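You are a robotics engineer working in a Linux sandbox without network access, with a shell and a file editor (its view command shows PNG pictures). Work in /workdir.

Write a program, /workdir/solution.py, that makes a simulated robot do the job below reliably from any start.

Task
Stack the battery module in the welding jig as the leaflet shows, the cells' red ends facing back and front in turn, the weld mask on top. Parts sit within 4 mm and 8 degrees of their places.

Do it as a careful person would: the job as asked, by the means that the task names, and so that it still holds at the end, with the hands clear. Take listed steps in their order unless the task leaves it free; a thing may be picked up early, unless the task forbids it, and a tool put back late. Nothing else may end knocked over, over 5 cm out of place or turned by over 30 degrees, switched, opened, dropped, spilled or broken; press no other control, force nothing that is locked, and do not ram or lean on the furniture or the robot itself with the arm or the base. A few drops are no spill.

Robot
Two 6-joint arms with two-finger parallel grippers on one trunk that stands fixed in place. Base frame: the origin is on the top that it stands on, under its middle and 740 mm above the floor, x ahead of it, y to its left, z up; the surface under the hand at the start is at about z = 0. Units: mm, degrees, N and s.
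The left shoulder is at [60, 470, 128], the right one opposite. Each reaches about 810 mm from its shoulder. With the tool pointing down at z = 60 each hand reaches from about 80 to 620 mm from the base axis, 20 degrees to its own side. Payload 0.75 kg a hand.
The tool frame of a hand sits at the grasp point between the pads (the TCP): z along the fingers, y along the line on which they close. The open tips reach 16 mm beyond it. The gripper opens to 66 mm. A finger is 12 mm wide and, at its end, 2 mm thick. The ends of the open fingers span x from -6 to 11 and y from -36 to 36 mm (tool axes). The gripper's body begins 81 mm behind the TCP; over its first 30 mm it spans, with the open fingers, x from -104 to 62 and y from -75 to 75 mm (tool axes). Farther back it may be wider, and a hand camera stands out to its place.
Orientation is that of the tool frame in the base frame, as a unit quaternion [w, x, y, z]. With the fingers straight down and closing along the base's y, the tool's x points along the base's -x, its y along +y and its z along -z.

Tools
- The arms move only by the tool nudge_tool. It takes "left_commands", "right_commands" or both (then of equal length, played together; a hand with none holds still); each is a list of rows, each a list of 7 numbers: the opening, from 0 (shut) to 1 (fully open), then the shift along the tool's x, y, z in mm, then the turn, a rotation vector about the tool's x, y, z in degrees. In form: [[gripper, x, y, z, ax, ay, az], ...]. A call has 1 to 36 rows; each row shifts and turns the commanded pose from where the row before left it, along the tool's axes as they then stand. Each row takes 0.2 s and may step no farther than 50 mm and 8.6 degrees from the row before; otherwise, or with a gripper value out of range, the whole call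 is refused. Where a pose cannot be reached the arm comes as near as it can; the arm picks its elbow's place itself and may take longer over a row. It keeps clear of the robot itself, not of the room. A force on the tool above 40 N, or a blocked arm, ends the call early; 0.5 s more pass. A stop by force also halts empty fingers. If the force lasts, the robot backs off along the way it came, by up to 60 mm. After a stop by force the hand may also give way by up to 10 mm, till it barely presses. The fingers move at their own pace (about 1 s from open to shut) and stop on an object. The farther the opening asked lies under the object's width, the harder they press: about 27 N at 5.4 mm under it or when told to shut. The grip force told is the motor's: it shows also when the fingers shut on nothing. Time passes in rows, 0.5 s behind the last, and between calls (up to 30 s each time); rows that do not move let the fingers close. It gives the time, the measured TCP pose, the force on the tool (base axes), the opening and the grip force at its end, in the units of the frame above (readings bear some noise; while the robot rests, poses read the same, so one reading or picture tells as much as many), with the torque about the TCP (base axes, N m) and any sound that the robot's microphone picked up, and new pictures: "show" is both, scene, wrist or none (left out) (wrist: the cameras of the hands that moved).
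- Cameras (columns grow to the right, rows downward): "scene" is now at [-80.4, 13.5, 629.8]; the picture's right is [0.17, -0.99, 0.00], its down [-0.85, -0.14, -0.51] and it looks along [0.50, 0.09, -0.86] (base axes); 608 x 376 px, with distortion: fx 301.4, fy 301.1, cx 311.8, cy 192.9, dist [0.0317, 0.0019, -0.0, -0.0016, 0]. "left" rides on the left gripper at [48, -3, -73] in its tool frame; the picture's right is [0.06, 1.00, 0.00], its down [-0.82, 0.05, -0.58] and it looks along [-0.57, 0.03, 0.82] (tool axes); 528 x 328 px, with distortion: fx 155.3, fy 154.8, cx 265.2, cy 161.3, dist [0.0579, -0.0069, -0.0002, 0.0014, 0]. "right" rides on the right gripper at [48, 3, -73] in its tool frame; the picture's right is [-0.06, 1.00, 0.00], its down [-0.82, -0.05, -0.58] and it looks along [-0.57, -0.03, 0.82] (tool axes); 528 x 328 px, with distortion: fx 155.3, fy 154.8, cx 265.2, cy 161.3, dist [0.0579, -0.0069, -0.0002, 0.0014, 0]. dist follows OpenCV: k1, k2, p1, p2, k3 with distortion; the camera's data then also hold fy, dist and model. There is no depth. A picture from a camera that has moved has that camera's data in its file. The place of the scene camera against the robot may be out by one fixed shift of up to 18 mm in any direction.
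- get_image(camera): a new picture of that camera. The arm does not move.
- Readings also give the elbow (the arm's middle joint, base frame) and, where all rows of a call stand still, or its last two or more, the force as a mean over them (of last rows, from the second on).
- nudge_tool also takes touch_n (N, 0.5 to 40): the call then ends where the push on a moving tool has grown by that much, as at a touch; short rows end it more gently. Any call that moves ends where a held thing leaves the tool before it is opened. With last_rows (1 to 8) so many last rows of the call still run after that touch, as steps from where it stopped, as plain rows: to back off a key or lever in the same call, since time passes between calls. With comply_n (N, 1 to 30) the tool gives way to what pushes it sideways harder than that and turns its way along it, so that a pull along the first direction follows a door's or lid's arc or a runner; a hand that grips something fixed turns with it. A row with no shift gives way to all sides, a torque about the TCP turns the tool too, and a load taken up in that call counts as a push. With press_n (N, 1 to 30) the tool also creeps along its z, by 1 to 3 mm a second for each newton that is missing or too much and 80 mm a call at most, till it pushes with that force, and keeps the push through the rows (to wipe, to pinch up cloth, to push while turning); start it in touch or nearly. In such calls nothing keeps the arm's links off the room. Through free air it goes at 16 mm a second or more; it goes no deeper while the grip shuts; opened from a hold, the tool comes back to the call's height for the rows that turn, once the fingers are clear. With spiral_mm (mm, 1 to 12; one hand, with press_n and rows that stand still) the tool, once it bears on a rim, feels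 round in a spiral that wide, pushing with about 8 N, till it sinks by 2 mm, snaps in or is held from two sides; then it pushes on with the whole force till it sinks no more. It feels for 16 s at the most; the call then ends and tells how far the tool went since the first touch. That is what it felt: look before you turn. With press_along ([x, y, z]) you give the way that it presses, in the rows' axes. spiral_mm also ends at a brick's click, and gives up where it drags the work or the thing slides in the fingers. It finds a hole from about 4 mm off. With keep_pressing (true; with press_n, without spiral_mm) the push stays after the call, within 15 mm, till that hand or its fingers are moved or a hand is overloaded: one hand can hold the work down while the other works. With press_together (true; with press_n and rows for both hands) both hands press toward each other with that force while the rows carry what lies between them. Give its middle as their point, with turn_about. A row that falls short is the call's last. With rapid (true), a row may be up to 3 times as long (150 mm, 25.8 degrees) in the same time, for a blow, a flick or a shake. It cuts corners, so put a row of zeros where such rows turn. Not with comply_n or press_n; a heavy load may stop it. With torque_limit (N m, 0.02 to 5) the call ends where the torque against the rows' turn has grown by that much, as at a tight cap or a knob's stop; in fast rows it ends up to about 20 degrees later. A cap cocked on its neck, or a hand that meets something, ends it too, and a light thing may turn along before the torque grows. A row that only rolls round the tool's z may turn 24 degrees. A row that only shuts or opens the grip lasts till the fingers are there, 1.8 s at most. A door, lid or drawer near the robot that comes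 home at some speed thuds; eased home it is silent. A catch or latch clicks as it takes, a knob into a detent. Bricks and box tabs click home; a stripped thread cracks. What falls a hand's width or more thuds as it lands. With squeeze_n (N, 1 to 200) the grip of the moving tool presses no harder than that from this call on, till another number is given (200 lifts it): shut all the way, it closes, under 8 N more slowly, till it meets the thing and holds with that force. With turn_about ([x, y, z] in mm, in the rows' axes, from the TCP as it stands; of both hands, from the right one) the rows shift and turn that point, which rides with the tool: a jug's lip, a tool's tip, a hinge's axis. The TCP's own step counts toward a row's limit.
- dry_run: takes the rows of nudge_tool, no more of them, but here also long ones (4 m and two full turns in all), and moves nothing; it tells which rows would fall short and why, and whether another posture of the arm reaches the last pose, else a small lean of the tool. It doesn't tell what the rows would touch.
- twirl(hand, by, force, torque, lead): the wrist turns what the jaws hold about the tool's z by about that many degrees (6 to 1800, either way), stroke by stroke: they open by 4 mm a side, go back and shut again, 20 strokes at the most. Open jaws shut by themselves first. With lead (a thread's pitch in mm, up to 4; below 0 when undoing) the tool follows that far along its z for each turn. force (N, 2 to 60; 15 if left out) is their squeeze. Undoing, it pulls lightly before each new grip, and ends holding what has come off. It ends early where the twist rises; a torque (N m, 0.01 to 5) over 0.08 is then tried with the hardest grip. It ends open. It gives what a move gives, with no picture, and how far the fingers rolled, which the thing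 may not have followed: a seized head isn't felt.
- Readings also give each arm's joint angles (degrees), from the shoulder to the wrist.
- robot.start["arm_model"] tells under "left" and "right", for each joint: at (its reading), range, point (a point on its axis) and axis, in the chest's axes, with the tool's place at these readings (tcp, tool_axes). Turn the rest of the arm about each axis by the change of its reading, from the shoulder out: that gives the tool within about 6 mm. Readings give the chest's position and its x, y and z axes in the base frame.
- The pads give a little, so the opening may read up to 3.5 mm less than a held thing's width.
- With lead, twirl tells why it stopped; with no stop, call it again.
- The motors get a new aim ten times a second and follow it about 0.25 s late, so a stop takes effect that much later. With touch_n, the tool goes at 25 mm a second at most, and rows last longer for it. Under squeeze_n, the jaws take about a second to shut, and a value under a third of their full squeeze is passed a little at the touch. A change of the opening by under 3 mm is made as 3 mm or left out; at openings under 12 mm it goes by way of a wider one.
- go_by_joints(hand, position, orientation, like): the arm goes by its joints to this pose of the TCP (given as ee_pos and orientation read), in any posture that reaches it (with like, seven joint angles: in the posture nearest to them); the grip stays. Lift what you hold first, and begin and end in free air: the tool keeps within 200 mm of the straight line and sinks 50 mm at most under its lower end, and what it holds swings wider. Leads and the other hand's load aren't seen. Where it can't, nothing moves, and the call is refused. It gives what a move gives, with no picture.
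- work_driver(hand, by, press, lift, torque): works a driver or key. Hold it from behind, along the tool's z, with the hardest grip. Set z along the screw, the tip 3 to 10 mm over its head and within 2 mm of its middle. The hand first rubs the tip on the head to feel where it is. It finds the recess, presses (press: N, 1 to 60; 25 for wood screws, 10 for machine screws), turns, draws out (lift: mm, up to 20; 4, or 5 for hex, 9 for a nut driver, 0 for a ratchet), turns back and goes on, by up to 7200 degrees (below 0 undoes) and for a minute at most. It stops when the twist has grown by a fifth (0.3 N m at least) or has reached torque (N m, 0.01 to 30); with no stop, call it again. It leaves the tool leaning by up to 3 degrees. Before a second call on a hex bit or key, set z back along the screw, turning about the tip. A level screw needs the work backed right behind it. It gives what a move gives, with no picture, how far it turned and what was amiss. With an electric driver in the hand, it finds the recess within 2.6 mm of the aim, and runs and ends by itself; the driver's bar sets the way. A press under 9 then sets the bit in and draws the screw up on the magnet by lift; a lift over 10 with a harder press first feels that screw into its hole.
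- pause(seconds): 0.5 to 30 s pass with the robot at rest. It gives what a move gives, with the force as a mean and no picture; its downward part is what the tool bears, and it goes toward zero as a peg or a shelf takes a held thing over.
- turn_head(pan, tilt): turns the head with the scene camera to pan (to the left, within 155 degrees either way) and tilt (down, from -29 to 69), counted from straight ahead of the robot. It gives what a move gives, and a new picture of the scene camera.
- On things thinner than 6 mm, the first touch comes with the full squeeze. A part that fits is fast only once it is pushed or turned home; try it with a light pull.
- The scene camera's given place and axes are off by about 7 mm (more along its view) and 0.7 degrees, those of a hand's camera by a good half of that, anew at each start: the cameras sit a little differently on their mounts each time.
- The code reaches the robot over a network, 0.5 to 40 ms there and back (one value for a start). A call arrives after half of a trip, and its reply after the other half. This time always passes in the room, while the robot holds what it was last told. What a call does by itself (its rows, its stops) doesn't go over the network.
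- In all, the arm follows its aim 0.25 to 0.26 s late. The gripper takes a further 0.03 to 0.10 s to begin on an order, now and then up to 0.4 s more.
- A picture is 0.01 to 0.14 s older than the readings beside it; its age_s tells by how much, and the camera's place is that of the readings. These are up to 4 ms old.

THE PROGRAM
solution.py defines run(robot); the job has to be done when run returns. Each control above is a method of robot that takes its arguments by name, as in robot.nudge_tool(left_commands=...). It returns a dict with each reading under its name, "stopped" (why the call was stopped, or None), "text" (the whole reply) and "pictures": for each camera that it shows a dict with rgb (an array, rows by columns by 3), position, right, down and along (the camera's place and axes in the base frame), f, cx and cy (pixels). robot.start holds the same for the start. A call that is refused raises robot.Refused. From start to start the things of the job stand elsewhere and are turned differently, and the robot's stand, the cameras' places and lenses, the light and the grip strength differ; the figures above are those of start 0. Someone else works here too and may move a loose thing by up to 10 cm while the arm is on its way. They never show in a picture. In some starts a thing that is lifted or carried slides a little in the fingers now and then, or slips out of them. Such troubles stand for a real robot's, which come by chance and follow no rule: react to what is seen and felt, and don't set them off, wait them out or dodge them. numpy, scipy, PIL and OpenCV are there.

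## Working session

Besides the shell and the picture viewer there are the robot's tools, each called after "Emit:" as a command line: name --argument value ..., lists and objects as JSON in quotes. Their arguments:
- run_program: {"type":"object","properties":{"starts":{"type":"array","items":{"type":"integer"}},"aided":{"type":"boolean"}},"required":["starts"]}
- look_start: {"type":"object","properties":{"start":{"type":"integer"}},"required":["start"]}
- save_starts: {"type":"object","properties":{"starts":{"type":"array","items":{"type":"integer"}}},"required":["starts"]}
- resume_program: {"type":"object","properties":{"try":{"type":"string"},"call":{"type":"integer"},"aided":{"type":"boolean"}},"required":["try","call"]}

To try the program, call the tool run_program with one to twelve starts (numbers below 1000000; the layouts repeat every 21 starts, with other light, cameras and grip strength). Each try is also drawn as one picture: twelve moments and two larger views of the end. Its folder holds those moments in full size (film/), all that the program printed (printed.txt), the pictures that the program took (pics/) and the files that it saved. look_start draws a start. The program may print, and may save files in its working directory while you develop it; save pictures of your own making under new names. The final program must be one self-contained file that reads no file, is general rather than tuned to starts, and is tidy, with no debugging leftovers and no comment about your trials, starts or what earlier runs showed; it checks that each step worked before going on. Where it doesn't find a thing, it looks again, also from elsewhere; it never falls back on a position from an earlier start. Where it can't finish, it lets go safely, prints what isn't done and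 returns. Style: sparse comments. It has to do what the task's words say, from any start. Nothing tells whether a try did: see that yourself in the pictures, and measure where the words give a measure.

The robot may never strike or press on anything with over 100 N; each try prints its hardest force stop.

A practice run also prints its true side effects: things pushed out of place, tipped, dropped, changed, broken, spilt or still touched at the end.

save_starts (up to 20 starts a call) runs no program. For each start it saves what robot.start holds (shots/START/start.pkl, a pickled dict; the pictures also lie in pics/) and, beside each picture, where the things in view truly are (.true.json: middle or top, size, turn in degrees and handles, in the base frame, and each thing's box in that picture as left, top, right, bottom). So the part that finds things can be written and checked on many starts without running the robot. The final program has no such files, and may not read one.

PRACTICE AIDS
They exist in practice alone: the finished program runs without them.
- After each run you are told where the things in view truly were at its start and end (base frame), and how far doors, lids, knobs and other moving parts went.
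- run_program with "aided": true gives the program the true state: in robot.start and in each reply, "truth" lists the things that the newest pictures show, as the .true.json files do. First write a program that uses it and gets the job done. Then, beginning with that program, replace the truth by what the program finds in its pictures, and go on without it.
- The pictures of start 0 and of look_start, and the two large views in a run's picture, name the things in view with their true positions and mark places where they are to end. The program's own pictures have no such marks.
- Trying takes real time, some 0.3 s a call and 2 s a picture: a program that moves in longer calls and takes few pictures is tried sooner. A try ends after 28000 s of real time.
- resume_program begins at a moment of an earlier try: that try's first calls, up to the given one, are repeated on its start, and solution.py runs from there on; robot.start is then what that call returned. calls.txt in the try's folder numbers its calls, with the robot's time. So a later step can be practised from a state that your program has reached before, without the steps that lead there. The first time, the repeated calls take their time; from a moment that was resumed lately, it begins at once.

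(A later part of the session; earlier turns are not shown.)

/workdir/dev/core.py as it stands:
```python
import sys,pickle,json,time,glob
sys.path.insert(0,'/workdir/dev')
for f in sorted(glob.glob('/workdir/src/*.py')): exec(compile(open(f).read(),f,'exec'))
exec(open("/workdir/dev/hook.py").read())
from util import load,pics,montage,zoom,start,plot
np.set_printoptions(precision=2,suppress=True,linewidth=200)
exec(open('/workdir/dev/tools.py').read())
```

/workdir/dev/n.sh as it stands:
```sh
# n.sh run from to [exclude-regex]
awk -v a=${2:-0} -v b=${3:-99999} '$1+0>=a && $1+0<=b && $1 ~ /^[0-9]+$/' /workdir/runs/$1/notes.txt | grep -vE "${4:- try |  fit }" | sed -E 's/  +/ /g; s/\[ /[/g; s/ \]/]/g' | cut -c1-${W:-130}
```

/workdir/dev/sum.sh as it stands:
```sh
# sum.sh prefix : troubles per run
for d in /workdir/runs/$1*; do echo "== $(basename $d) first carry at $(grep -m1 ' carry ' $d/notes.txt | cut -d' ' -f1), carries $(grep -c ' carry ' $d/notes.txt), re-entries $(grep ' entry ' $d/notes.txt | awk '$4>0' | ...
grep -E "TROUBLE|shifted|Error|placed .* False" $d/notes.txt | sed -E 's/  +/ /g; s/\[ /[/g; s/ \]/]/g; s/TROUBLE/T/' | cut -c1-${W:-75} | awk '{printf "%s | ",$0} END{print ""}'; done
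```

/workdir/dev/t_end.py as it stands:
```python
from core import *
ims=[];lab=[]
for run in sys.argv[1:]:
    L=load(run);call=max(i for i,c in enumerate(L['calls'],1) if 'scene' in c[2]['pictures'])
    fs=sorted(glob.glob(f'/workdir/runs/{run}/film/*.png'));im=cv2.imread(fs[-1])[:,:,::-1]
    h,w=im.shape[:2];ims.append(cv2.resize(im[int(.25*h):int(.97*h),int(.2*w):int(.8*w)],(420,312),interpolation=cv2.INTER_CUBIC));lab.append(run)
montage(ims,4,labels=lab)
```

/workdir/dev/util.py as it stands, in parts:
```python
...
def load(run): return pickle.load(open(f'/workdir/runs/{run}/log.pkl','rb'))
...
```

Emit:
run_program --starts '[85,86,87,88,89,90,91,92,93,94,95,96]'

```text
start 85: the program ran to its end; ended at 1576 s after 1180 calls; force stops 0; side effects: none; picture: runs/035_start85/film.png
truly, at the start (base frame, mm): small battery cell middle [281.0, 269.0, 65.0], turned -89.0 degrees; small battery cell middle [282.0, 207.0, 65.0], turned -89.0 degrees; small battery cell middle [283.0, 145.0, 65.0], turned -89.0 degrees; small battery cell middle [385.0, 271.0, 65.0], turned -89.0 degrees; small battery cell middle [386.0, 209.0, 65.0], turned -89.0 degrees; small battery cell middle [387.0, 147.0, 65.0], turned -89.0 degrees; insulating plate middle [286.0, -351.0, 57.0], turned -78.0 degrees; insulating plate middle [293.0, -386.0, 57.0], turned -78.0 degrees; insulating plate middle [301.0, -421.0, 57.0], turned -78.0 degrees; insulating plate middle [309.0, -456.0, 57.0], turned -78.0 degrees; insulating plate middle [316.0, -491.0, 57.0], turned -78.0 degrees; link carrier middle [191.0, -376.0, 7.0], turned -91.0 degrees; cell link middle [386.0, -36.0, 8.0], turned -144.0 degrees; cell link middle [342.0, -172.0, 8.0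], turned -67.0 degrees; cell link middle [503.0, -391.0, 8.0], turned -136.0 degrees; cell link middle [110.0, -357.0, 8.0], turned 158.0 degrees
truly, at the end (base frame, mm): small battery cell middle [198.0, 0.0, 72.0], turned -90.0 degrees; small battery cell middle [198.0, -63.0, 72.0], turned -90.0 degrees; small battery cell middle [198.0, -31.0, 72.0], turned 90.0 degrees; small battery cell middle [199.0, -128.0, 72.0], turned -90.0 degrees; small battery cell middle [198.0, -97.0, 72.0], turned 90.0 degrees; small battery cell middle [198.0, -161.0, 72.0], turned 89.0 degrees; insulating plate middle [198.0, -112.0, 63.0], turned -90.0 degrees; insulating plate middle [197.0, -47.0, 63.0], turned -90.0 degrees; insulating plate middle [198.0, -15.0, 63.0], turned -90.0 degrees; insulating plate middle [199.0, -80.0, 63.0], turned -90.0 degrees; insulating plate middle [198.0, -144.0, 63.0], turned -90.0 degrees; link carrier middle [198.0, -80.0, 127.0], turned -90.0 degrees; cell link middle [181.0, -48.0, 132.0], turned -90.0 degrees; cell link middle [181.0, -113.0, 132.0], turned 90.0 degrees; black end lug middle [181.0, 17.0, 132.0], turned -90.0 degrees; red end lug middle [181.0, -176.0, 132.0], turned -90.0 degrees
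calls 1180 wall 1428 cpu 125

start 86: the program ran to its end; ended at 1932 s after 1332 calls; force stops 0; side effects: none; picture: runs/035_start86/film.png
truly, at the start (base frame, mm): small battery cell middle [290.0, 306.0, 65.0], turned -87.0 degrees; small battery cell middle [293.0, 244.0, 65.0], turned -87.0 degrees; small battery cell middle [297.0, 182.0, 65.0], turned -87.0 degrees; small battery cell middle [394.0, 312.0, 65.0], turned -87.0 degrees; small battery cell middle [397.0, 250.0, 65.0], turned -87.0 degrees; small battery cell middle [401.0, 188.0, 65.0], turned -87.0 degrees; insulating plate middle [385.0, -238.0, 57.0], turned -93.0 degrees; insulating plate middle [384.0, -274.0, 57.0], turned -93.0 degrees; insulating plate middle [382.0, -310.0, 57.0], turned -93.0 degrees; insulating plate middle [380.0, -346.0, 57.0], turned -93.0 degrees; insulating plate middle [378.0, -382.0, 57.0], turned -93.0 degrees; link carrier middle [109.0, -287.0, 7.0], turned -37.0 degrees; cell link middle [65.0, 48.0, 8.0], turned 91.0 degrees; cell link middle [350.0, 19.0, 8.0], turned 35.0 degrees; cell link middle [55.0, -138.0, 8.0], turned -151.0 degrees; cell link middle [328.0, -57.0, 8.0], turned 162.0 degrees
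truly, at the end (base frame, mm): small battery cell middle [198.0, 51.0, 72.0], turned -90.0 degrees; small battery cell middle [198.0, -14.0, 72.0], turned -90.0 degrees; small battery cell middle [198.0, 17.0, 72.0], turned 90.0 degrees; small battery cell middle [198.0, -79.0, 72.0], turned -90.0 degrees; small battery cell middle [198.0, -47.0, 72.0], turned 90.0 degrees; small battery cell middle [198.0, -110.0, 72.0], turned 90.0 degrees; insulating plate middle [199.0, -94.0, 63.0], turned 90.0 degrees; insulating plate middle [199.0, -63.0, 63.0], turned 90.0 degrees; insulating plate middle [198.0, -30.0, 63.0], turned 90.0 degrees; insulating plate middle [199.0, 34.0, 63.0], turned 90.0 degrees; link carrier middle [198.0, -31.0, 127.0], turned -90.0 degrees; cell link middle [181.0, -62.0, 132.0], turned -90.0 degrees; cell link middle [180.0, 2.0, 132.0], turned 90.0 degrees; black end lug middle [181.0, 66.0, 132.0], turned -90.0 degrees; red end lug middle [179.0, -127.0, 132.0], turned -90.0 degrees; weld mask middle [198.0, -30.0, 148.0], turned 90.0 degrees
calls 1332 wall 1656 cpu 142

start 87: the program ran to its end; ended at 1529 s after 1044 calls; force stops 0; side effects: none; picture: runs/035_start87/film.png
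truly, at the start (base frame, mm): small battery cell middle [341.0, 406.0, 65.0], turned -93.0 degrees; small battery cell middle [338.0, 344.0, 65.0], turned -93.0 degrees; small battery cell middle [334.0, 282.0, 65.0], turned -93.0 degrees; small battery cell middle [445.0, 400.0, 65.0], turned -93.0 degrees; small battery cell middle [442.0, 338.0, 65.0], turned -93.0 degrees; small battery cell middle [438.0, 276.0, 65.0], turned -93.0 degrees; insulating plate middle [402.0, -177.0, 57.0], turned -88.0 degrees; insulating plate middle [403.0, -213.0, 57.0], turned -88.0 degrees; insulating plate middle [405.0, -249.0, 57.0], turned -88.0 degrees; insulating plate middle [406.0, -285.0, 57.0], turned -88.0 degrees; insulating plate middle [408.0, -321.0, 57.0], turned -88.0 degrees; link carrier middle [201.0, -285.0, 7.0], turned -91.0 degrees; cell link middle [488.0, -261.0, 8.0], turned -132.0 degrees; cell link middle [33.0, -178.0, 8.0], turned -73.0 degrees; cell link middle [316.0, -309.0, 8.0], turned 180.0 degrees; cell link middle [377.0, -16.0, 8.0], turned -33.0 degrees
truly, at the end (base frame, mm): small battery cell middle [248.0, 101.0, 72.0], turned -90.0 degrees; small battery cell middle [248.0, 36.0, 72.0], turned -90.0 degrees; small battery cell middle [249.0, -29.0, 72.0], turned -90.0 degrees; small battery cell middle [248.0, 68.0, 72.0], turned 90.0 degrees; small battery cell middle [248.0, 4.0, 72.0], turned 90.0 degrees; small battery cell middle [249.0, -60.0, 72.0], turned 90.0 degrees; insulating plate middle [247.0, 20.0, 63.0], turned -90.0 degrees; insulating plate middle [248.0, 52.0, 63.0], turned -90.0 degrees; insulating plate middle [247.0, 84.0, 63.0], turned -90.0 degrees; link carrier middle [248.0, 19.0, 127.0],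 turned -90.0 degrees; cell link middle [231.0, -13.0, 132.0], turned 90.0 degrees; cell link middle [229.0, 52.0, 132.0], turned -90.0 degrees; black end lug middle [230.0, 116.0, 132.0], turned -90.0 degrees; red end lug middle [230.0, -76.0, 132.0], turned 91.0 degrees; weld mask middle [248.0, 19.0, 148.0], turned 90.0 degrees; foam cell tray middle [384.0, 343.0, 11.0], turned -93.0 degrees
calls 1044 wall 1355 cpu 105

start 88: the program ran to its end; ended at 1673 s after 1393 calls; force stops 0; side effects: none; picture: runs/035_start88/film.png
truly, at the start (base frame, mm): small battery cell middle [334.0, 304.0, 65.0], turned -102.0 degrees; small battery cell middle [321.0, 243.0, 65.0], turned -102.0 degrees; small battery cell middle [308.0, 183.0, 65.0], turned -102.0 degrees; small battery cell middle [436.0, 282.0, 65.0], turned -102.0 degrees; small battery cell middle [423.0, 222.0, 65.0], turned -102.0 degrees; small battery cell middle [410.0, 161.0, 65.0], turned -102.0 degrees; insulating plate middle [347.0, -229.0, 57.0], turned -79.0 degrees; insulating plate middle [354.0, -264.0, 57.0], turned -79.0 degrees; insulating plate middle [361.0, -299.0, 57.0], turned -79.0 degrees; insulating plate middle [368.0, -335.0, 57.0], turned -79.0 degrees; insulating plate middle [375.0, -370.0, 57.0], turned -79.0 degrees; link carrier middle [228.0, -343.0, 7.0], turned -92.0 degrees; cell link middle [456.0, -431.0, 8.0], turned -22.0 degrees; cell link middle [126.0, -231.0, 8.0], turned 127.0 degrees; cell link middle [282.0, -511.0, 8.0], turned 31.0 degrees; cell link middle [136.0, -53.0, 8.0], turned 89.0 degrees
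truly, at the end (base frame, mm): small battery cell middle [248.0, 50.0, 72.0], turned -90.0 degrees; small battery cell middle [248.0, -13.0, 72.0], turned -90.0 degrees; small battery cell middle [248.0, -79.0, 72.0], turned -90.0 degrees; small battery cell middle [249.0, 19.0, 72.0], turned 90.0 degrees; small battery cell middle [248.0, -45.0, 72.0], turned 90.0 degrees; small battery cell middle [249.0, -110.0, 72.0], turned 90.0 degrees; insulating plate middle [248.0, -94.0, 63.0], turned -90.0 degrees; insulating plate middle [248.0, -62.0, 63.0], turned -90.0 degrees; insulating plate middle [248.0, -30.0, 63.0], turned -90.0 degrees; insulating plate middle [248.0, 35.0, 63.0], turned 90.0 degrees; link carrier middle [248.0, -30.0, 127.0], turned -90.0 degrees; cell link middle [230.0, -62.0, 132.0], turned 90.0 degrees; cell link middle [230.0, 3.0, 132.0], turned -91.0 degrees; black end lug middle [231.0, 65.0, 132.0], turned -90.0 degrees; red end lug middle [232.0, -128.0, 132.0], turned 90.0 degrees; weld mask middle [248.0, -29.0, 148.0], turned 90.0 degrees
calls 1393 wall 1511 cpu 110

start 89: the program ran to its end; ended at 1420 s after 953 calls; force stops 0; side effects: none; picture: runs/035_start89/film.png
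truly, at the start (base frame, mm): small battery cell middle [341.0, 343.0, 65.0], turned -93.0 degrees; small battery cell middle [337.0, 281.0, 65.0], turned -93.0 degrees; small battery cell middle [333.0, 219.0, 65.0], turned -93.0 degrees; small battery cell middle [445.0, 337.0, 65.0], turned -93.0 degrees; small battery cell middle [441.0, 275.0, 65.0], turned -93.0 degrees; small battery cell middle [437.0, 213.0, 65.0], turned -93.0 degrees; insulating plate middle [397.0, -176.0, 57.0], turned -90.0 degrees; insulating plate middle [397.0, -212.0, 57.0], turned -90.0 degrees; insulating plate middle [397.0, -248.0, 57.0], turned -90.0 degrees; insulating plate middle [397.0, -284.0, 57.0], turned -90.0 degrees; insulating plate middle [397.0, -320.0, 57.0], turned -90.0 degrees; link carrier middle [113.0, -260.0, 7.0], turned -85.0 degrees; cell link middle [442.0, 50.0, 8.0], turned 142.0 degrees; cell link middle [132.0, 114.0, 8.0], turned -99.0 degrees; cell link middle [382.0, -35.0, 8.0], turned 141.0 degrees; cell link middle [418.0, -102.0, 8.0], turned -51.0 degrees
truly, at the end (base frame, mm): small battery cell middle [248.0, 101.0, 72.0], turned -90.0 degrees; small battery cell middle [248.0, 37.0, 72.0], turned -90.0 degrees; small battery cell middle [248.0, -28.0, 72.0], turned -90.0 degrees; small battery cell middle [248.0, 69.0, 72.0], turned 90.0 degrees; small battery cell middle [248.0, 4.0, 72.0], turned 90.0 degrees; small battery cell middle [248.0, -61.0, 72.0], turned 90.0 degrees; insulating plate middle [247.0, -45.0, 63.0], turned -90.0 degrees; insulating plate middle [248.0, -12.0, 63.0], turned -90.0 degrees; insulating plate middle [248.0, 20.0, 63.0], turned -90.0 degrees; insulating plate middle [248.0, 52.0, 63.0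], turned 90.0 degrees; insulating plate middle [248.0, 85.0, 63.0], turned -90.0 degrees; link carrier middle [248.0, 20.0, 127.0], turned -90.0 degrees; cell link middle [231.0, 53.0, 132.0], turned 90.0 degrees; cell link middle [231.0, -11.0, 132.0], turned 90.0 degrees; cell link middle [266.0, -44.0, 132.0], turned 90.0 degrees; black end lug middle [231.0, 116.0, 132.0], turned -90.0 degrees
calls 953 wall 1255 cpu 109

start 90: the program ran to its end; ended at 1516 s after 1047 calls; force stops 0; side effects: none; picture: runs/035_start90/film.png
truly, at the start (base frame, mm): small battery cell middle [318.0, 310.0, 65.0], turned -85.0 degrees; small battery cell middle [323.0, 249.0, 65.0], turned -85.0 degrees; small battery cell middle [328.0, 187.0, 65.0], turned -85.0 degrees; small battery cell middle [421.0, 319.0, 65.0], turned -85.0 degrees; small battery cell middle [427.0, 258.0, 65.0], turned -85.0 degrees; small battery cell middle [432.0, 196.0, 65.0], turned -85.0 degrees; insulating plate middle [408.0, -236.0, 57.0], turned -77.0 degrees; insulating plate middle [416.0, -271.0, 57.0], turned -77.0 degrees; insulating plate middle [423.0, -306.0, 57.0], turned -77.0 degrees; insulating plate middle [431.0, -341.0, 57.0], turned -77.0 degrees; insulating plate middle [439.0, -376.0, 57.0], turned -77.0 degrees; link carrier middle [61.0, -275.0, 7.0], turned 88.0 degrees; cell link middle [146.0, -80.0, 8.0], turned -151.0 degrees; cell link middle [383.0, -18.0, 8.0], turned -57.0 degrees; cell link middle [345.0, -135.0, 8.0], turned -80.0 degrees; cell link middle [354.0, -552.0, 8.0], turned -128.0 degrees
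truly, at the end (base frame, mm): small battery cell middle [248.0, 51.0, 72.0], turned -90.0 degrees; small battery cell middle [248.0, -15.0, 72.0], turned -90.0 degrees; small battery cell middle [248.0, 19.0, 72.0], turned 90.0 degrees; small battery cell middle [248.0, -78.0, 72.0], turned -90.0 degrees; small battery cell middle [248.0, -47.0, 72.0], turned 90.0 degrees; small battery cell middle [248.0, -111.0, 72.0], turned 90.0 degrees; insulating plate middle [248.0, -94.0, 63.0], turned -90.0 degrees; insulating plate middle [249.0, -62.0, 63.0], turned -90.0 degrees; link carrier middle [248.0, -31.0, 127.0], turned -90.0 degrees; cell link middle [231.0, -62.0, 132.0], turned 90.0 degrees; cell link middle [231.0, 2.0, 132.0], turned -90.0 degrees; cell link middle [266.0, -94.0, 132.0], turned -90.0 degrees; black end lug middle [231.0, 66.0, 132.0], turned -90.0 degrees; red end lug middle [229.0, -127.0, 132.0], turned -90.0 degrees; weld mask middle [248.0, -30.0, 148.0], turned -90.0 degrees; slotted rack middle [424.0, -307.0, 15.0], turned -77.0 degrees
calls 1047 wall 1350 cpu 114

start 91: the program ran to its end; ended at 2050 s after 1600 calls; force stops 0; side effects: none; picture: runs/035_start91/film.png
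truly, at the start (base frame, mm): small battery cell middle [318.0, 434.0, 65.0], turned -91.0 degrees; small battery cell middle [317.0, 372.0, 65.0], turned -91.0 degrees; small battery cell middle [317.0, 310.0, 65.0], turned -91.0 degrees; small battery cell middle [422.0, 433.0, 65.0], turned -91.0 degrees; small battery cell middle [421.0, 371.0, 65.0], turned -91.0 degrees; small battery cell middle [421.0, 309.0, 65.0], turned -91.0 degrees; insulating plate middle [416.0, -117.0, 57.0], turned -85.0 degrees; insulating plate middle [419.0, -153.0, 57.0], turned -85.0 degrees; insulating plate middle [422.0, -189.0, 57.0], turned -85.0 degrees; insulating plate middle [426.0, -224.0, 57.0], turned -85.0 degrees; insulating plate middle [429.0, -260.0, 57.0], turned -85.0 degrees; link carrier middle [51.0, -242.0, 7.0], turned -98.0 degrees; cell link middle [400.0, -1.0, 8.0], turned 92.0 degrees; cell link middle [375.0, -446.0, 8.0], turned 170.0 degrees; cell link middle [389.0, 80.0, 8.0], turned 148.0 degrees; cell link middle [250.0, -163.0, 8.0], turned -36.0 degrees
truly, at the end (base frame, mm): small battery cell middle [248.0, 150.0, 72.0], turned -90.0 degrees; small battery cell middle [248.0, 86.0, 72.0], turned -90.0 degrees; small battery cell middle [248.0, -10.0, 72.0], turned 90.0 degrees; small battery cell middle [248.0, 21.0, 72.0], turned -90.0 degrees; small battery cell middle [248.0, 117.0, 72.0], turned 90.0 degrees; small battery cell middle [248.0, 54.0, 72.0], turned 90.0 degrees; insulating plate middle [248.0, 37.0, 63.0], turned 90.0 degrees; insulating plate middle [249.0, 70.0, 63.0], turned -90.0 degrees; insulating plate middle [248.0, 102.0, 63.0], turned -90.0 degrees; insulating plate middle [248.0, 134.0, 63.0],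 turned -90.0 degrees; link carrier middle [248.0, 70.0, 127.0], turned -90.0 degrees; cell link middle [231.0, 37.0, 132.0], turned -90.0 degrees; cell link middle [230.0, 101.0, 132.0], turned -89.0 degrees; black end lug middle [230.0, 167.0, 132.0], turned -90.0 degrees; red end lug middle [230.0, -27.0, 132.0], turned -90.0 degrees; weld mask middle [248.0, 70.0, 148.0], turned 90.0 degrees
calls 1600 wall 1874 cpu 208

start 92: the program ran to its end; ended at 1584 s after 986 calls; force stops 0; side effects: none; picture: runs/035_start92/film.png
truly, at the start (base frame, mm): small battery cell middle [320.0, 443.0, 65.0], turned -93.0 degrees; small battery cell middle [317.0, 381.0, 65.0], turned -93.0 degrees; small battery cell middle [314.0, 319.0, 65.0], turned -93.0 degrees; small battery cell middle [424.0, 438.0, 65.0], turned -93.0 degrees; small battery cell middle [421.0, 376.0, 65.0], turned -93.0 degrees; small battery cell middle [418.0, 314.0, 65.0], turned -93.0 degrees; insulating plate middle [362.0, -179.0, 57.0], turned -71.0 degrees; insulating plate middle [374.0, -213.0, 57.0], turned -71.0 degrees; insulating plate middle [385.0, -247.0, 57.0], turned -71.0 degrees; insulating plate middle [397.0, -281.0, 57.0], turned -71.0 degrees; insulating plate middle [409.0, -315.0, 57.0], turned -71.0 degrees; link carrier middle [213.0, -335.0, 7.0], turned 88.0 degrees; cell link middle [383.0, 76.0, 8.0], turned -180.0 degrees; cell link middle [417.0, 21.0, 8.0], turned 103.0 degrees; cell link middle [426.0, -393.0, 8.0], turned 164.0 degrees; cell link middle [357.0, -31.0, 8.0], turned 30.0 degrees
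truly, at the end (base frame, mm): small battery cell middle [249.0, 150.0, 72.0], turned -90.0 degrees; small battery cell middle [248.0, 85.0, 72.0], turned -90.0 degrees; small battery cell middle [248.0, 22.0, 72.0], turned -90.0 degrees; small battery cell middle [248.0, 119.0, 72.0], turned 90.0 degrees; small battery cell middle [249.0, 54.0, 72.0], turned 90.0 degrees; small battery cell middle [249.0, -10.0, 72.0], turned 90.0 degrees; insulating plate middle [247.0, 70.0, 63.0], turned -90.0 degrees; insulating plate middle [248.0, 102.0, 63.0], turned -90.0 degrees; link carrier middle [248.0, 70.0, 127.0], turned -90.0 degrees; cell link middle [230.0, 102.0, 132.0], turned 90.0 degrees; cell link middle [267.0, 7.0, 132.0], turned 90.0 degrees; cell link middle [230.0, 38.0, 132.0], turned -91.0 degrees; black end lug middle [230.0, 166.0, 132.0], turned -90.0 degrees; red end lug middle [230.0, -25.0, 132.0], turned -90.0 degrees; weld mask middle [248.0, 70.0, 148.0], turned -90.0 degrees; foam cell tray middle [365.0, 379.0, 11.0], turned -93.0 degrees
calls 986 wall 1384 cpu 110

start 93: the program ran to its end; ended at 1466 s after 1188 calls; force stops 0; side effects: none; picture: runs/035_start93/film.png
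truly, at the start (base frame, mm): small battery cell middle [225.0, 396.0, 65.0], turned -88.0 degrees; small battery cell middle [227.0, 334.0, 65.0], turned -88.0 degrees; small battery cell middle [229.0, 272.0, 65.0], turned -88.0 degrees; small battery cell middle [329.0, 399.0, 65.0], turned -88.0 degrees; small battery cell middle [331.0, 337.0, 65.0], turned -88.0 degrees; small battery cell middle [332.0, 276.0, 65.0], turned -88.0 degrees; insulating plate middle [308.0, -212.0, 57.0], turned -90.0 degrees; insulating plate middle [308.0, -248.0, 57.0], turned -90.0 degrees; insulating plate middle [308.0, -284.0, 57.0], turned -90.0 degrees; insulating plate middle [309.0, -320.0, 57.0], turned -90.0 degrees; insulating plate middle [309.0, -356.0, 57.0], turned -90.0 degrees; link carrier middle [275.0, -476.0, 7.0], turned -12.0 degrees; cell link middle [265.0, 60.0, 8.0], turned 44.0 degrees; cell link middle [426.0, -323.0, 8.0], turned -147.0 degrees; cell link middle [212.0, -189.0, 8.0], turned 103.0 degrees; cell link middle [52.0, -201.0, 8.0], turned 102.0 degrees
truly, at the end (base frame, mm): small battery cell middle [148.0, -28.0, 72.0], turned -90.0 degrees; small battery cell middle [148.0, 4.0, 72.0], turned 90.0 degrees; small battery cell middle [148.0, 100.0, 72.0], turned -90.0 degrees; small battery cell middle [148.0, 36.0, 72.0], turned -90.0 degrees; small battery cell middle [148.0, 69.0, 72.0], turned 90.0 degrees; small battery cell middle [148.0, -60.0, 72.0], turned 90.0 degrees; insulating plate middle [149.0, 52.0, 63.0], turned -90.0 degrees; insulating plate middle [147.0, 85.0, 63.0], turned -90.0 degrees; link carrier middle [148.0, 20.0, 127.0], turned -90.0 degrees; cell link middle [130.0, -12.0, 132.0], turned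 90.0 degrees; weld mask middle [147.0, 20.0, 148.0], turned 90.0 degrees; foam cell tray middle [277.0, 336.0, 11.0], turned -88.0 degrees; slotted rack middle [308.0, -285.0, 15.0], turned -90.0 degrees
calls 1188 wall 1339 cpu 103

start 94: the program ran to its end; ended at 1575 s after 1124 calls; force stops 0; side effects: none; picture: runs/035_start94/film.png
truly, at the start (base frame, mm): small battery cell middle [312.0, 336.0, 65.0], turned -81.0 degrees; small battery cell middle [323.0, 275.0, 65.0], turned -81.0 degrees; small battery cell middle [333.0, 214.0, 65.0], turned -81.0 degrees; small battery cell middle [415.0, 353.0, 65.0], turned -81.0 degrees; small battery cell middle [425.0, 292.0, 65.0], turned -81.0 degrees; small battery cell middle [435.0, 231.0, 65.0], turned -81.0 degrees; insulating plate middle [390.0, -199.0, 57.0], turned -87.0 degrees; insulating plate middle [392.0, -235.0, 57.0], turned -87.0 degrees; insulating plate middle [393.0, -271.0, 57.0], turned -87.0 degrees; insulating plate middle [395.0, -307.0, 57.0], turned -87.0 degrees; insulating plate middle [397.0, -343.0, 57.0], turned -87.0 degrees; link carrier middle [189.0, -308.0, 7.0], turned -10.0 degrees; cell link middle [364.0, 52.0, 8.0], turned -104.0 degrees; cell link middle [86.0, -169.0, 8.0], turned 58.0 degrees; cell link middle [426.0, 65.0, 8.0], turned -35.0 degrees; cell link middle [433.0, -463.0, 8.0], turned 40.0 degrees
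truly, at the end (base frame, mm): small battery cell middle [249.0, 51.0, 72.0], turned -90.0 degrees; small battery cell middle [248.0, -14.0, 72.0], turned -90.0 degrees; small battery cell middle [249.0, -78.0, 72.0], turned -90.0 degrees; small battery cell middle [248.0, 19.0, 72.0], turned 90.0 degrees; small battery cell middle [248.0, -46.0, 72.0], turned 90.0 degrees; small battery cell middle [248.0, -110.0, 72.0], turned 89.0 degrees; insulating plate middle [248.0, -94.0, 63.0], turned -90.0 degrees; insulating plate middle [248.0, -62.0, 63.0], turned -90.0 degrees; insulating plate middle [248.0, -30.0, 63.0], turned -90.0 degrees; insulating plate middle [249.0, 35.0, 63.0], turned 90.0 degrees; link carrier middle [248.0, -29.0, 127.0], turned -90.0 degrees; cell link middle [232.0, 3.0, 132.0], turned -90.0 degrees; cell link middle [230.0, -62.0, 132.0], turned -89.0 degrees; cell link middle [266.0, -94.0, 132.0], turned -90.0 degrees; black end lug middle [230.0, 66.0, 132.0], turned -90.0 degrees; red end lug middle [230.0, -125.0, 132.0], turned 90.0 degrees
calls 1124 wall 1391 cpu 119

start 95: the program ran to its end; ended at 1430 s after 1010 calls; force stops 0; side effects: none; picture: runs/035_start95/film.png
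truly, at the start (base frame, mm): small battery cell middle [319.0, 343.0, 65.0], turned -86.0 degrees; small battery cell middle [324.0, 282.0, 65.0], turned -86.0 degrees; small battery cell middle [328.0, 220.0, 65.0], turned -86.0 degrees; small battery cell middle [423.0, 351.0, 65.0], turned -86.0 degrees; small battery cell middle [427.0, 289.0, 65.0], turned -86.0 degrees; small battery cell middle [432.0, 228.0, 65.0], turned -86.0 degrees; insulating plate middle [409.0, -234.0, 57.0], turned -92.0 degrees; insulating plate middle [408.0, -270.0, 57.0], turned -92.0 degrees; insulating plate middle [407.0, -305.0, 57.0], turned -92.0 degrees; insulating plate middle [405.0, -341.0, 57.0], turned -92.0 degrees; insulating plate middle [404.0, -377.0, 57.0], turned -92.0 degrees; link carrier middle [272.0, -459.0, 7.0], turned 88.0 degrees; cell link middle [336.0, -30.0, 8.0], turned 105.0 degrees; cell link middle [373.0, -153.0, 8.0], turned 58.0 degrees; cell link middle [396.0, -478.0, 8.0], turned 27.0 degrees; cell link middle [484.0, -282.0, 8.0], turned -78.0 degrees
truly, at the end (base frame, mm): small battery cell middle [248.0, 51.0, 72.0], turned -90.0 degrees; small battery cell middle [249.0, -15.0, 72.0], turned -90.0 degrees; small battery cell middle [248.0, -78.0, 72.0], turned -90.0 degrees; small battery cell middle [248.0, 19.0, 72.0], turned 90.0 degrees; small battery cell middle [249.0, -47.0, 72.0], turned 90.0 degrees; small battery cell middle [248.0, -110.0, 72.0], turned 90.0 degrees; insulating plate middle [249.0, -94.0, 63.0], turned -90.0 degrees; link carrier middle [248.0, -30.0, 127.0], turned -90.0 degrees; cell link middle [231.0, 2.0, 132.0], turned 89.0 degrees; cell link middle [267.0, -93.0, 132.0], turned 90.0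 degrees; cell link middle [231.0, -62.0, 132.0], turned -90.0 degrees; cell link middle [267.0, -30.0, 132.0], turned 90.0 degrees; black end lug middle [230.0, 66.0, 132.0], turned -90.0 degrees; red end lug middle [229.0, -126.0, 132.0], turned 90.0 degrees; weld mask middle [248.0, -30.0, 148.0], turned 90.0 degrees; slotted rack middle [406.0, -307.0, 15.0], turned -92.0 degrees
calls 1010 wall 1282 cpu 101

start 96: the program ran to its end; ended at 1522 s after 1434 calls; force stops 0; side effects: none; picture: runs/035_start96/film.png
truly, at the start (base frame, mm): small battery cell middle [337.0, 312.0, 65.0], turned -91.0 degrees; small battery cell middle [336.0, 250.0, 65.0], turned -91.0 degrees; small battery cell middle [335.0, 188.0, 65.0], turned -91.0 degrees; small battery cell middle [441.0, 311.0, 65.0], turned -91.0 degrees; small battery cell middle [440.0, 249.0, 65.0], turned -91.0 degrees; small battery cell middle [439.0, 187.0, 65.0], turned -91.0 degrees; insulating plate middle [366.0, -181.0, 57.0], turned -85.0 degrees; insulating plate middle [369.0, -217.0, 57.0], turned -85.0 degrees; insulating plate middle [372.0, -253.0, 57.0], turned -85.0 degrees; insulating plate middle [375.0, -289.0, 57.0], turned -85.0 degrees; insulating plate middle [378.0, -325.0, 57.0], turned -85.0 degrees; link carrier middle [63.0, -252.0, 7.0], turned 117.0 degrees; cell link middle [355.0, -432.0, 8.0], turned 165.0 degrees; cell link middle [464.0, -411.0, 8.0], turned 176.0 degrees; cell link middle [457.0, -117.0, 8.0], turned -121.0 degrees; cell link middle [357.0, -66.0, 8.0], turned -157.0 degrees
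truly, at the end (base frame, mm): small battery cell middle [248.0, 50.0, 72.0], turned -90.0 degrees; small battery cell middle [248.0, -13.0, 72.0], turned -90.0 degrees; small battery cell middle [248.0, -79.0, 72.0], turned -90.0 degrees; small battery cell middle [248.0, 19.0, 72.0], turned 90.0 degrees; small battery cell middle [248.0, -47.0, 72.0], turned 90.0 degrees; small battery cell middle [248.0, -111.0, 72.0], turned 90.0 degrees; insulating plate middle [248.0, -94.0, 63.0], turned -90.0 degrees; insulating plate middle [248.0, -62.0, 63.0], turned -90.0 degrees; insulating plate middle [249.0, -30.0, 63.0], turned -90.0 degrees; insulating plate middle [249.0, 2.0, 63.0], turned -90.0 degrees; insulating plate middle [248.0, 34.0, 63.0], turned 90.0 degrees; link carrier middle [248.0, -30.0, 127.0], turned -90.0 degrees; cell link middle [230.0, 2.0, 132.0], turned 89.0 degrees; cell link middle [230.0, -63.0, 132.0], turned -90.0 degrees; cell link middle [266.0, -30.0, 132.0], turned -89.0 degrees; black end lug middle [230.0, 66.0, 132.0], turned -89.0 degrees
calls 1434 wall 1419 cpu 116
```

```bash
cd /workdir; W=90 bash dev/sum.sh 035; cat runs/035*/printed.txt | grep -v '^calls'; cd dev; python t_end.py $(cd ../runs; ls -d 035*)
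```

```text
== 035_start85 first carry at 83, carries 24, re-entries 1, seats 27
221 shifted plate left 0.30 0.58 [-4.9 -0.2 1.8 0. 4. -0.] [np.float64(14.898958718484145) | 230 shifted plate left 0.71 0.79 [-0.1 0.1 2.1 0. -0. -0.] [np.float64(0.6001872774347206) | 
== 035_start86 first carry at 83, carries 23, re-entries 4, seats 26
208 shifted plate left 0.47 0.57 [0.7 -0.1 2.9 0.1 -1.1 0.1] [np.float64(9.87793818964007) | 208 shifted plate right 0.61 0.70 [-0.3 -0.1 4.7 0.1 -0.7 0.] [np.float64(8.10679815569778 | 442 shifted cell left 0.27 0.67 [1.7 0.1 5. -0.1 -0.9 0.3] [] 65.48 | 843 T the link is not where it should be | 1317 shifted mask left 0.41 0.51 [0.3 0. 2.6 -0.3 0.2 0.2] [] 7.05 | 
== 035_start87 first carry at 66, carries 21, re-entries 2, seats 23

== 035_start88 first carry at 93, carries 23, re-entries 5, seats 26
128 shifted plate left 0.33 0.65 [-0.5 0.4 1.4 0. 5.4 0.1] [np.float64(7.039247452670601)] | 1028 T the right arm stopped: right hand out of reach, approached as far as the arm can | 
== 035_start89 first carry at 50, carries 21, re-entries 4, seats 23
70 shifted plate left 0.57 0.62 [0.2 -0.3 0.1 0.1 -0.4 0.] [np.float64(0.1645135965733573) | 105 shifted plate left 0.64 0.71 [-0.2 -0. 0.4 -0.8 -1.3 0.2] [np.float64(3.31804169788799 | 153 shifted plate left 0.71 0.78 [-0.2 0. 1.8 0. 0.5 -0.] [np.float64(-8.126635001328353)] | 214 shifted plate left 0.63 0.68 [0.3 -0.2 0.1 0. -0.3 -0.] [np.float64(0.1507221859451277 | 226 shifted plate right 0.57 0.69 [-0.1 -0.1 0.9 0.7 -0.4 0.1] [] 5.99 | 255 shifted plate left 0.65 0.72 [-0.4 -0.2 1.6 -0. -0.2 -0.] [np.float64(1.55738559091014 | 
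== 035_start90 first carry at 56, carries 23, re-entries 1, seats 24
123 shifted plate right 0.65 0.70 [0.3 -0. -0.5 0.4 0.1 -0.] [np.float64(0.228227648292843 | 215 shifted plate left 0.45 0.65 [-0.4 -0.1 -4.3 -0. -1.3 -0.1] [np.float64(-0.16669657147 | 218 shifted plate left 0.60 0.73 [-0.1 0.2 5.6 0.1 0.4 -0.] [np.float64(12.359973732312397 | 218 shifted plate right 0.57 0.68 [-0.5 -0.1 4.6 -0.2 0.6 -0.2] [np.float64(5.625423083525 | 
== 035_start91 first carry at 88, carries 31, re-entries 6, seats 32
91 T the plate is not where it should be | 223 shifted plate left 0.54 0.66 [3.3 -0.1 0.2 0.5 1.5 0.1] [np.float64(-3.927851785559618 | 229 shifted plate left 0.70 0.77 [4.3 -0.2 -3.6 -0.4 2.6 -0.1] [np.float64(-16.51535165876 | 234 shifted plate left 0.54 0.65 [3.9 -0.1 -2.7 0.7 0.2 -0.1] [] 12.96 | 237 shifted plate left 0.63 0.74 [2.3 -0.2 -2.2 0.3 3.8 -0.2] [] 13.21 | 246 shifted plate left 0.53 0.68 [0.3 -0.1 -0.1 0.8 0.2 -0.] [] 7.62 | 252 shifted plate right 0.01 0.50 [-6.1 -0.3 9.6 0. 2.5 -0.] [np.float64(-9.99787823901615 | 252 shifted plate left 0.40 0.50 [1.7 -0.9 -1.2 -1. 1.3 -0.1] [np.float64(2.32390454728938 | 331 shifted plate right 0.43 0.48 [-0.1 0.1 0.8 -0.2 -0.7 -0.] [np.float64(1.2066259548394 | 367 shifted plate right 0.36 0.48 [-0.2 0.1 0.8 -0.2 -2.1 -0.] [np.float64(3.4254116477529 | 572 shifted cell left 0.16 0.60 [0.8 1. 21. -2.5 0. 3.8] [] 67.24 | 573 T the left arm stopped: stopped in row 6 (left hand): the held thing left the tool; th | 1085 shifted link right 0.33 0.52 [0.8 -0.1 2.8 -0. -5.3 0.3] [] 5.57 | 1414 T the left arm stopped: left hand out of reach, approached as far as the arm can | 1457 T the left arm stopped: left hand out of reach, approached as far as the arm can | 1487 T the left arm stopped: left hand out of reach, approached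 as far as the arm can | 1532 T the left arm stopped: left hand out of reach, approached as far as the arm can | 
== 035_start92 first carry at 58, carries 23, re-entries 1, seats 28
191 shifted plate left 0.56 0.67 [1.4 -0.1 0.4 -0.4 -8.9 -0.4] [] 2.42 | 214 shifted plate right 0.57 0.73 [-0.7 -0.2 6.2 -0.1 1. -0.1] [] 16.51 | 348 shifted plate left 0.60 0.65 [0.8 0. 1.6 -0. -0.3 -0.] [np.float64(-3.9049529162556027 | 
== 035_start93 first carry at 60, carries 24, re-entries 2, seats 21
140 shifted plate left 0.60 0.73 [-0.8 0. 0.7 -0.7 0.4 0.1] [] 15.76 | 264 shifted plate left 0.65 0.72 [0.5 -0.2 1.8 -0. -0. 0.] [np.float64(1.3490239780345021) | 269 shifted plate right 0.57 0.64 [-0.5 -0.1 0.3 0.5 0.6 -0.4] [] 2.34 | 703 T the fingers did not get the carrier | 728 T the fingers did not get the carrier | 752 T the fingers did not get the carrier | 
== 035_start94 first carry at 63, carries 21, re-entries 2, seats 21

== 035_start95 first carry at 68, carries 21, re-entries 3, seats 21
95 shifted plate left 0.61 0.70 [0.5 0.2 1.7 0. 0.3 -0.] [np.float64(0.6081010376885487)]  | 131 shifted plate left 0.72 0.76 [0.2 -0.1 0.5 -0. -0.6 -0.1] [np.float64(1.15205258266143 | 
== 035_start96 first carry at 44, carries 23, re-entries 7, seats 23
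85 shifted plate right 0.55 0.62 [1.8 0.1 -1.8 0.5 1.4 0.1] [np.float64(-3.309314105792815 | 715 shifted cell right 0.31 0.57 [0.1 0.1 -0.3 0.4 -5.2 -0.2] [] 36.20 | 721 shifted cell right 0.50 0.64 [-0.1 -0.1 0.1 0. 3.4 -0.1] [] 9.23 | 
```

View /workdir/pics/a.png

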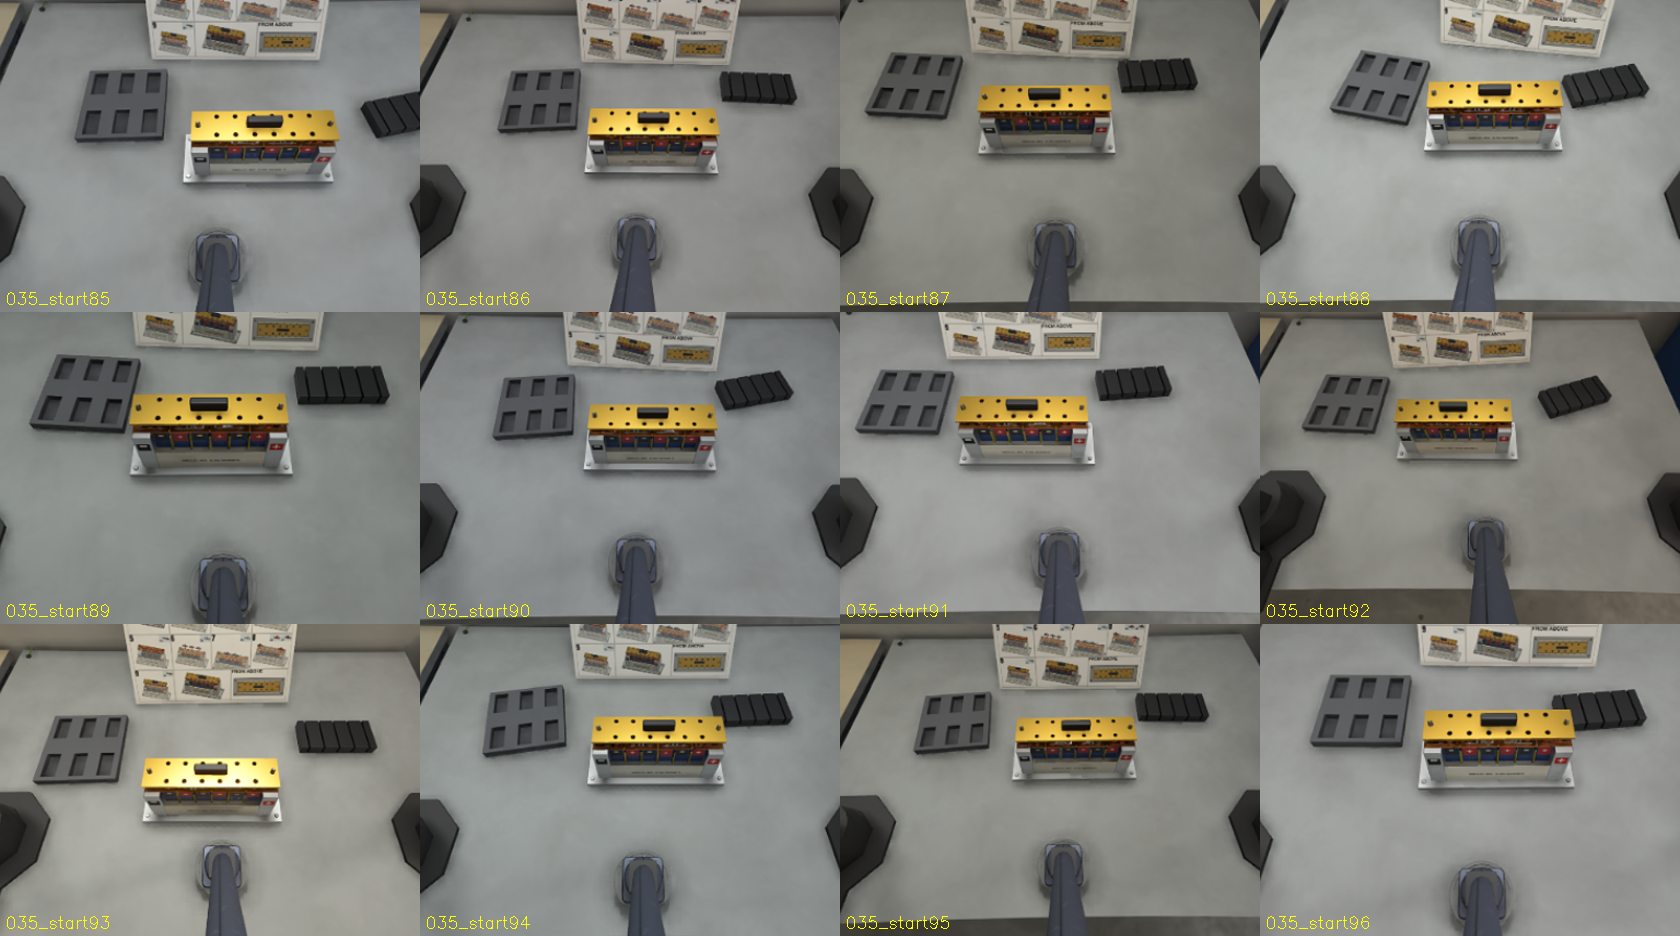

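```bash
cd /workdir; W=150 bash dev/n.sh 035_start93 680 790 ' try '; W=150 bash dev/n.sh 035_start91 1385 1600 ' try | fit '; W=150 bash dev/n.sh 035_start88 1010 1050 ' try | fit '
```

```text
695 carry carrier right [272.5 -477.1 -0. 0. 0.1 77.5] lean 10.00 10.20 0.00 False
697 fit 271 carrier 0.74 236 [1.1 2.3 1.9 0. -0.1 -0.3] chi 2.42
699 fit 272 carrier 0.69 209 [0.3 -0.1 0.5 -0. -0. 0.] chi 1.35
702 grip miss [0.5 0.1 0.2 -0.2 -0. -0.2]
703 width 17.70
703 TROUBLE the fingers did not get the carrier
720 carry carrier right [270.5 -475.5 0.9 0.1 -0. 77.2] lean 20.00 10.20 0.00 False
722 fit 273 carrier 0.74 239 [-0.4 1.1 0.2 -0.1 -0.1 -0.1] chi 1.10
724 fit 274 carrier 0.67 242 [-0. -0.1 0.4 -0. -0. -0.1] chi 1.01
727 grip miss [0.6 0.5 0.1 -0.1 -0.2 0.4]
728 width 17.70
728 TROUBLE the fingers did not get the carrier
744 carry carrier right [269.4 -475.6 1.1 0. -0.1 77.1] lean 20.00 10.20 0.00 False
746 fit 275 carrier 0.75 235 [-1.2 0.6 0. -0. -0. -0.4] chi 0.93
748 fit 276 carrier 0.67 248 [0.1 0.1 -0.1 0. -0. -0.] chi 0.49
751 grip miss [0.3 0.3 0.8 0.3 -0.1 -0.]
752 width 17.70
752 TROUBLE the fingers did not get the carrier
768 carry carrier right [268.5 -476.5 1.1 0.1 -0.1 76.6] lean 0.00 10.20 0.00 False
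771 fit 277 carrier 0.71 278 [0.1 -0.2 -0.1 -0. -0. 0.1] chi 0.30
773 fit 278 carrier 0.66 205 [-0.1 0.2 0.2 0.1 -0. -0.] chi 0.61
775 grip miss [0.3 -0.6 -0.4 -0.3 -0. 0.1]
776 width 10.20
776 draw 50 [50. 0. 10.] 0.00
780 fit 279 carrier held 0.64 148 [-0.2 -0.1 0. 0.2 0.1 -0.] chi 0.69
780 depth 7.30 6.97
780 put carrier True [0. 0. 120.6 0. 0. 0.]
782 fit 280 jig 0.00 0 [0. 0. 0. 0. 0. 0.] chi 0.00
782 fit 281 carrier held 0.53 143 [-0. -0.2 -0.1 0.1 0.1 -0.1] chi 0.86
784 fit 282 jig 0.00 0 [0. 0. 0. 0. 0. 0.] chi 0.00
784 fit 283 carrier held 0.55 142 [-0. -0. -0. 0.1 0. -0.] chi 0.43
1407 carry mask left [211. 411.5 0. -0. 0. 169.8] lean 0.00 13.40 0.00 False
1414 TROUBLE the left arm stopped: left hand out of reach, approached as far as the arm can
1429 carry mask left [211.7 411.5 -0.4 -0.1 0. 169.8] lean 0.00 13.40 0.00 False
1457 TROUBLE the left arm stopped: left hand out of reach, approached as far as the arm can
1473 carry mask left [211.9 410.7 -0.5 -0.1 0. 169.7] lean 0.00 13.40 0.00 False
1487 TROUBLE the left arm stopped: left hand out of reach, approached as far as the arm can
1500 carry mask left [211.9 411.8 -0.6 -0.2 0. 169.7] lean 0.00 13.40 0.00 False
1532 TROUBLE the left arm stopped: left hand out of reach, approached as far as the arm can
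1539 carry mask left [212. 410.9 -0.7 -0.1 0. 169.6] lean 10.00 13.40 0.00 False
1561 grip miss [-0.3 -0.5 -0.1 -0. 0.1 0.]
1562 width 13.80
1564 depth 16.63 16.58
1564 put mask True [0. 0. 127.2 0. 0. 0.]
1588 peck True [-0.2 0.3 0. 0.2 -0.1 -0.]
1590 entry 16.40 0 -2.87 -2.21 [-1. 1.6 -0. 0.3 0.1 -0.1]
1591 sink 4 [0.3 0.1 -0.3 0.1 -0.1 -0.1]
1593 seat 0.36 0.72 [-0.4 1.4 -0.4 0.2 0. -0.2]
1597 placed mask [0.4 -0.3 0.6 -0.3 -0.2 0.1]
1028 TROUBLE the right arm stopped: right hand out of reach, approached as far as the arm can
1042 carry link right [108.7 -333.7 -0.1 0.1 0.1 170.5] lean 20.00 14.80 0.00 False
1050 grip miss [-0.2 -0.8 0.3 -0.2 0.1 -0.3]
```

```bash
cd /workdir; grep -c "did not get the carrier" runs/0[23]*/notes.txt | grep -v ':0'; grep -c "out of reach, appr" runs/03*/notes.txt | grep -v ':0'; W=170 bash dev/n.sh 035_start91 1407 1460 'xxx' | head -70; cd dev; python - <<'E'
from core import *
L=load('035_start91')
for i in (1413,1456):
    n,k,d=L['calls'][i]; print(n,len(k.get('left_commands',[])),d['text'][:900]); 
E
```

```text
runs/023_start30/notes.txt:1
runs/035_start93/notes.txt:3
runs/031_start63/notes.txt:1
runs/031_start70/notes.txt:1
runs/033_start77/notes.txt:2
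runs/035_start88/notes.txt:1
runs/035_start91/notes.txt:4
1407 carry mask left [211. 411.5 0. -0. 0. 169.8] lean 0.00 13.40 0.00 False
1410 fit 484 mask 0.79 234 [-0.8 -0.7 -0.8 -0.1 0.1 -0.1] chi 1.14
1412 fit 485 mask 0.73 199 [-0.1 0.6 -0.2 0.1 0.1 0.1] chi 1.47
1412 try 0 [1.9 -1.2 0.2 -0.4 -1. 0.3]
1413 try 1 [-0.2 0.7 -0.2 0.2 0. 0.6]
1414 TROUBLE the left arm stopped: left hand out of reach, approached as far as the arm can
1429 carry mask left [211.7 411.5 -0.4 -0.1 0. 169.8] lean 0.00 13.40 0.00 False
1454 fit 486 mask 0.77 232 [-0.3 0.9 0. 0.1 0. -0.] chi 0.60
1456 fit 487 mask 0.71 195 [0. 0. -0.6 -0. -0. -0.] chi 1.13
1456 try 0 [1.1 0.1 -0.3 -0.3 -0.9 0.4]
1457 TROUBLE the left arm stopped: left hand out of reach, approached as far as the arm can
nudge_tool 6 time: 1916.9
left_ee_pos: [202.6, 406.8, 50.6]
left_orientation: [-0.009, 0.765, 0.643, -0.027]
left_contact_force: [1.0, 0.8, 1.9]
left_moment: [-0.02, 0.07, -0.05]
left_gripper_width: 36.0
left_grasp_force: 0.1
left_joint angles: [21.0, -26.6, 0.0, 151.8, 2.5, 57.2, -80.3]
left_elbow: [-16.1, 499.0, 423.1]
left hand out of reach, approached as far as the arm can: row 4 (row 4: the arm would meet the robot's body; short by 5.0 mm and 0.0 degrees)
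right_ee_pos: [335.0, -472.3, 312.2]
right_orientation: [0.089, 0.017, 0.996, 0.002]
right_contact_force: [2.7, -0.5, 1.5]
right_moment: [-0.05, -0.04, 0.02]
right_gripper_width: 16.0
right_grasp_force: 0.0
right_joint angles: [-0.5, -20.6, 0.0, 95.3, 0.1, 95.1, 1.4]
right_elbow: [10.0, -470.2, 429.9]
left joints allow a turn about the tool's z of: [20.0, 0.0]
chest position: [-0.0, -0.1, 128.1]
chest axes: [[1.0, 0.0, 0.0], [0.0, 1.0, 0.0], [0
nudge_tool 6 time: 1934.6
left_ee_pos: [204.3, 414.0, 49.2]
left_orientation: [-0.03, -0.646, 0.763, 0.008]
left_contact_force: [0.8, 0.0, 2.0]
left_moment: [0.03, 0.05, -0.06]
left_gripper_width: 36.0
left_grasp_force: 0.0
left_joint angles: [18.0, -26.5, 0.0, 152.1, 2.9, 57.1, 96.8]
left_elbow: [-17.1, 494.9, 423.0]
left hand out of reach, approached as far as the arm can: row 4 (row 4: the arm would meet the robot's body; short by 3.0 mm and 0.0 degrees)
right_ee_pos: [334.3, -472.8, 312.2]
right_orientation: [0.088, 0.019, 0.996, 0.002]
right_contact_force: [1.0, 0.7, 0.7]
right_moment: [-0.02, -0.01, 0.03]
right_gripper_width: 16.0
right_grasp_force: 0.1
right_joint angles: [-0.7, -20.7, 0.0, 95.4, 0.1, 95.1, 1.5]
right_elbow: [9.9, -469.1, 430.1]
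left joints allow a turn about the tool's z of: [10.0, 0.0]
chest position: [-0.0, -0.1, 128.1]
chest axes: [[1.0, 0.0, 0.0], [0.0, 1.0, 0.0], [0.0, 0
```

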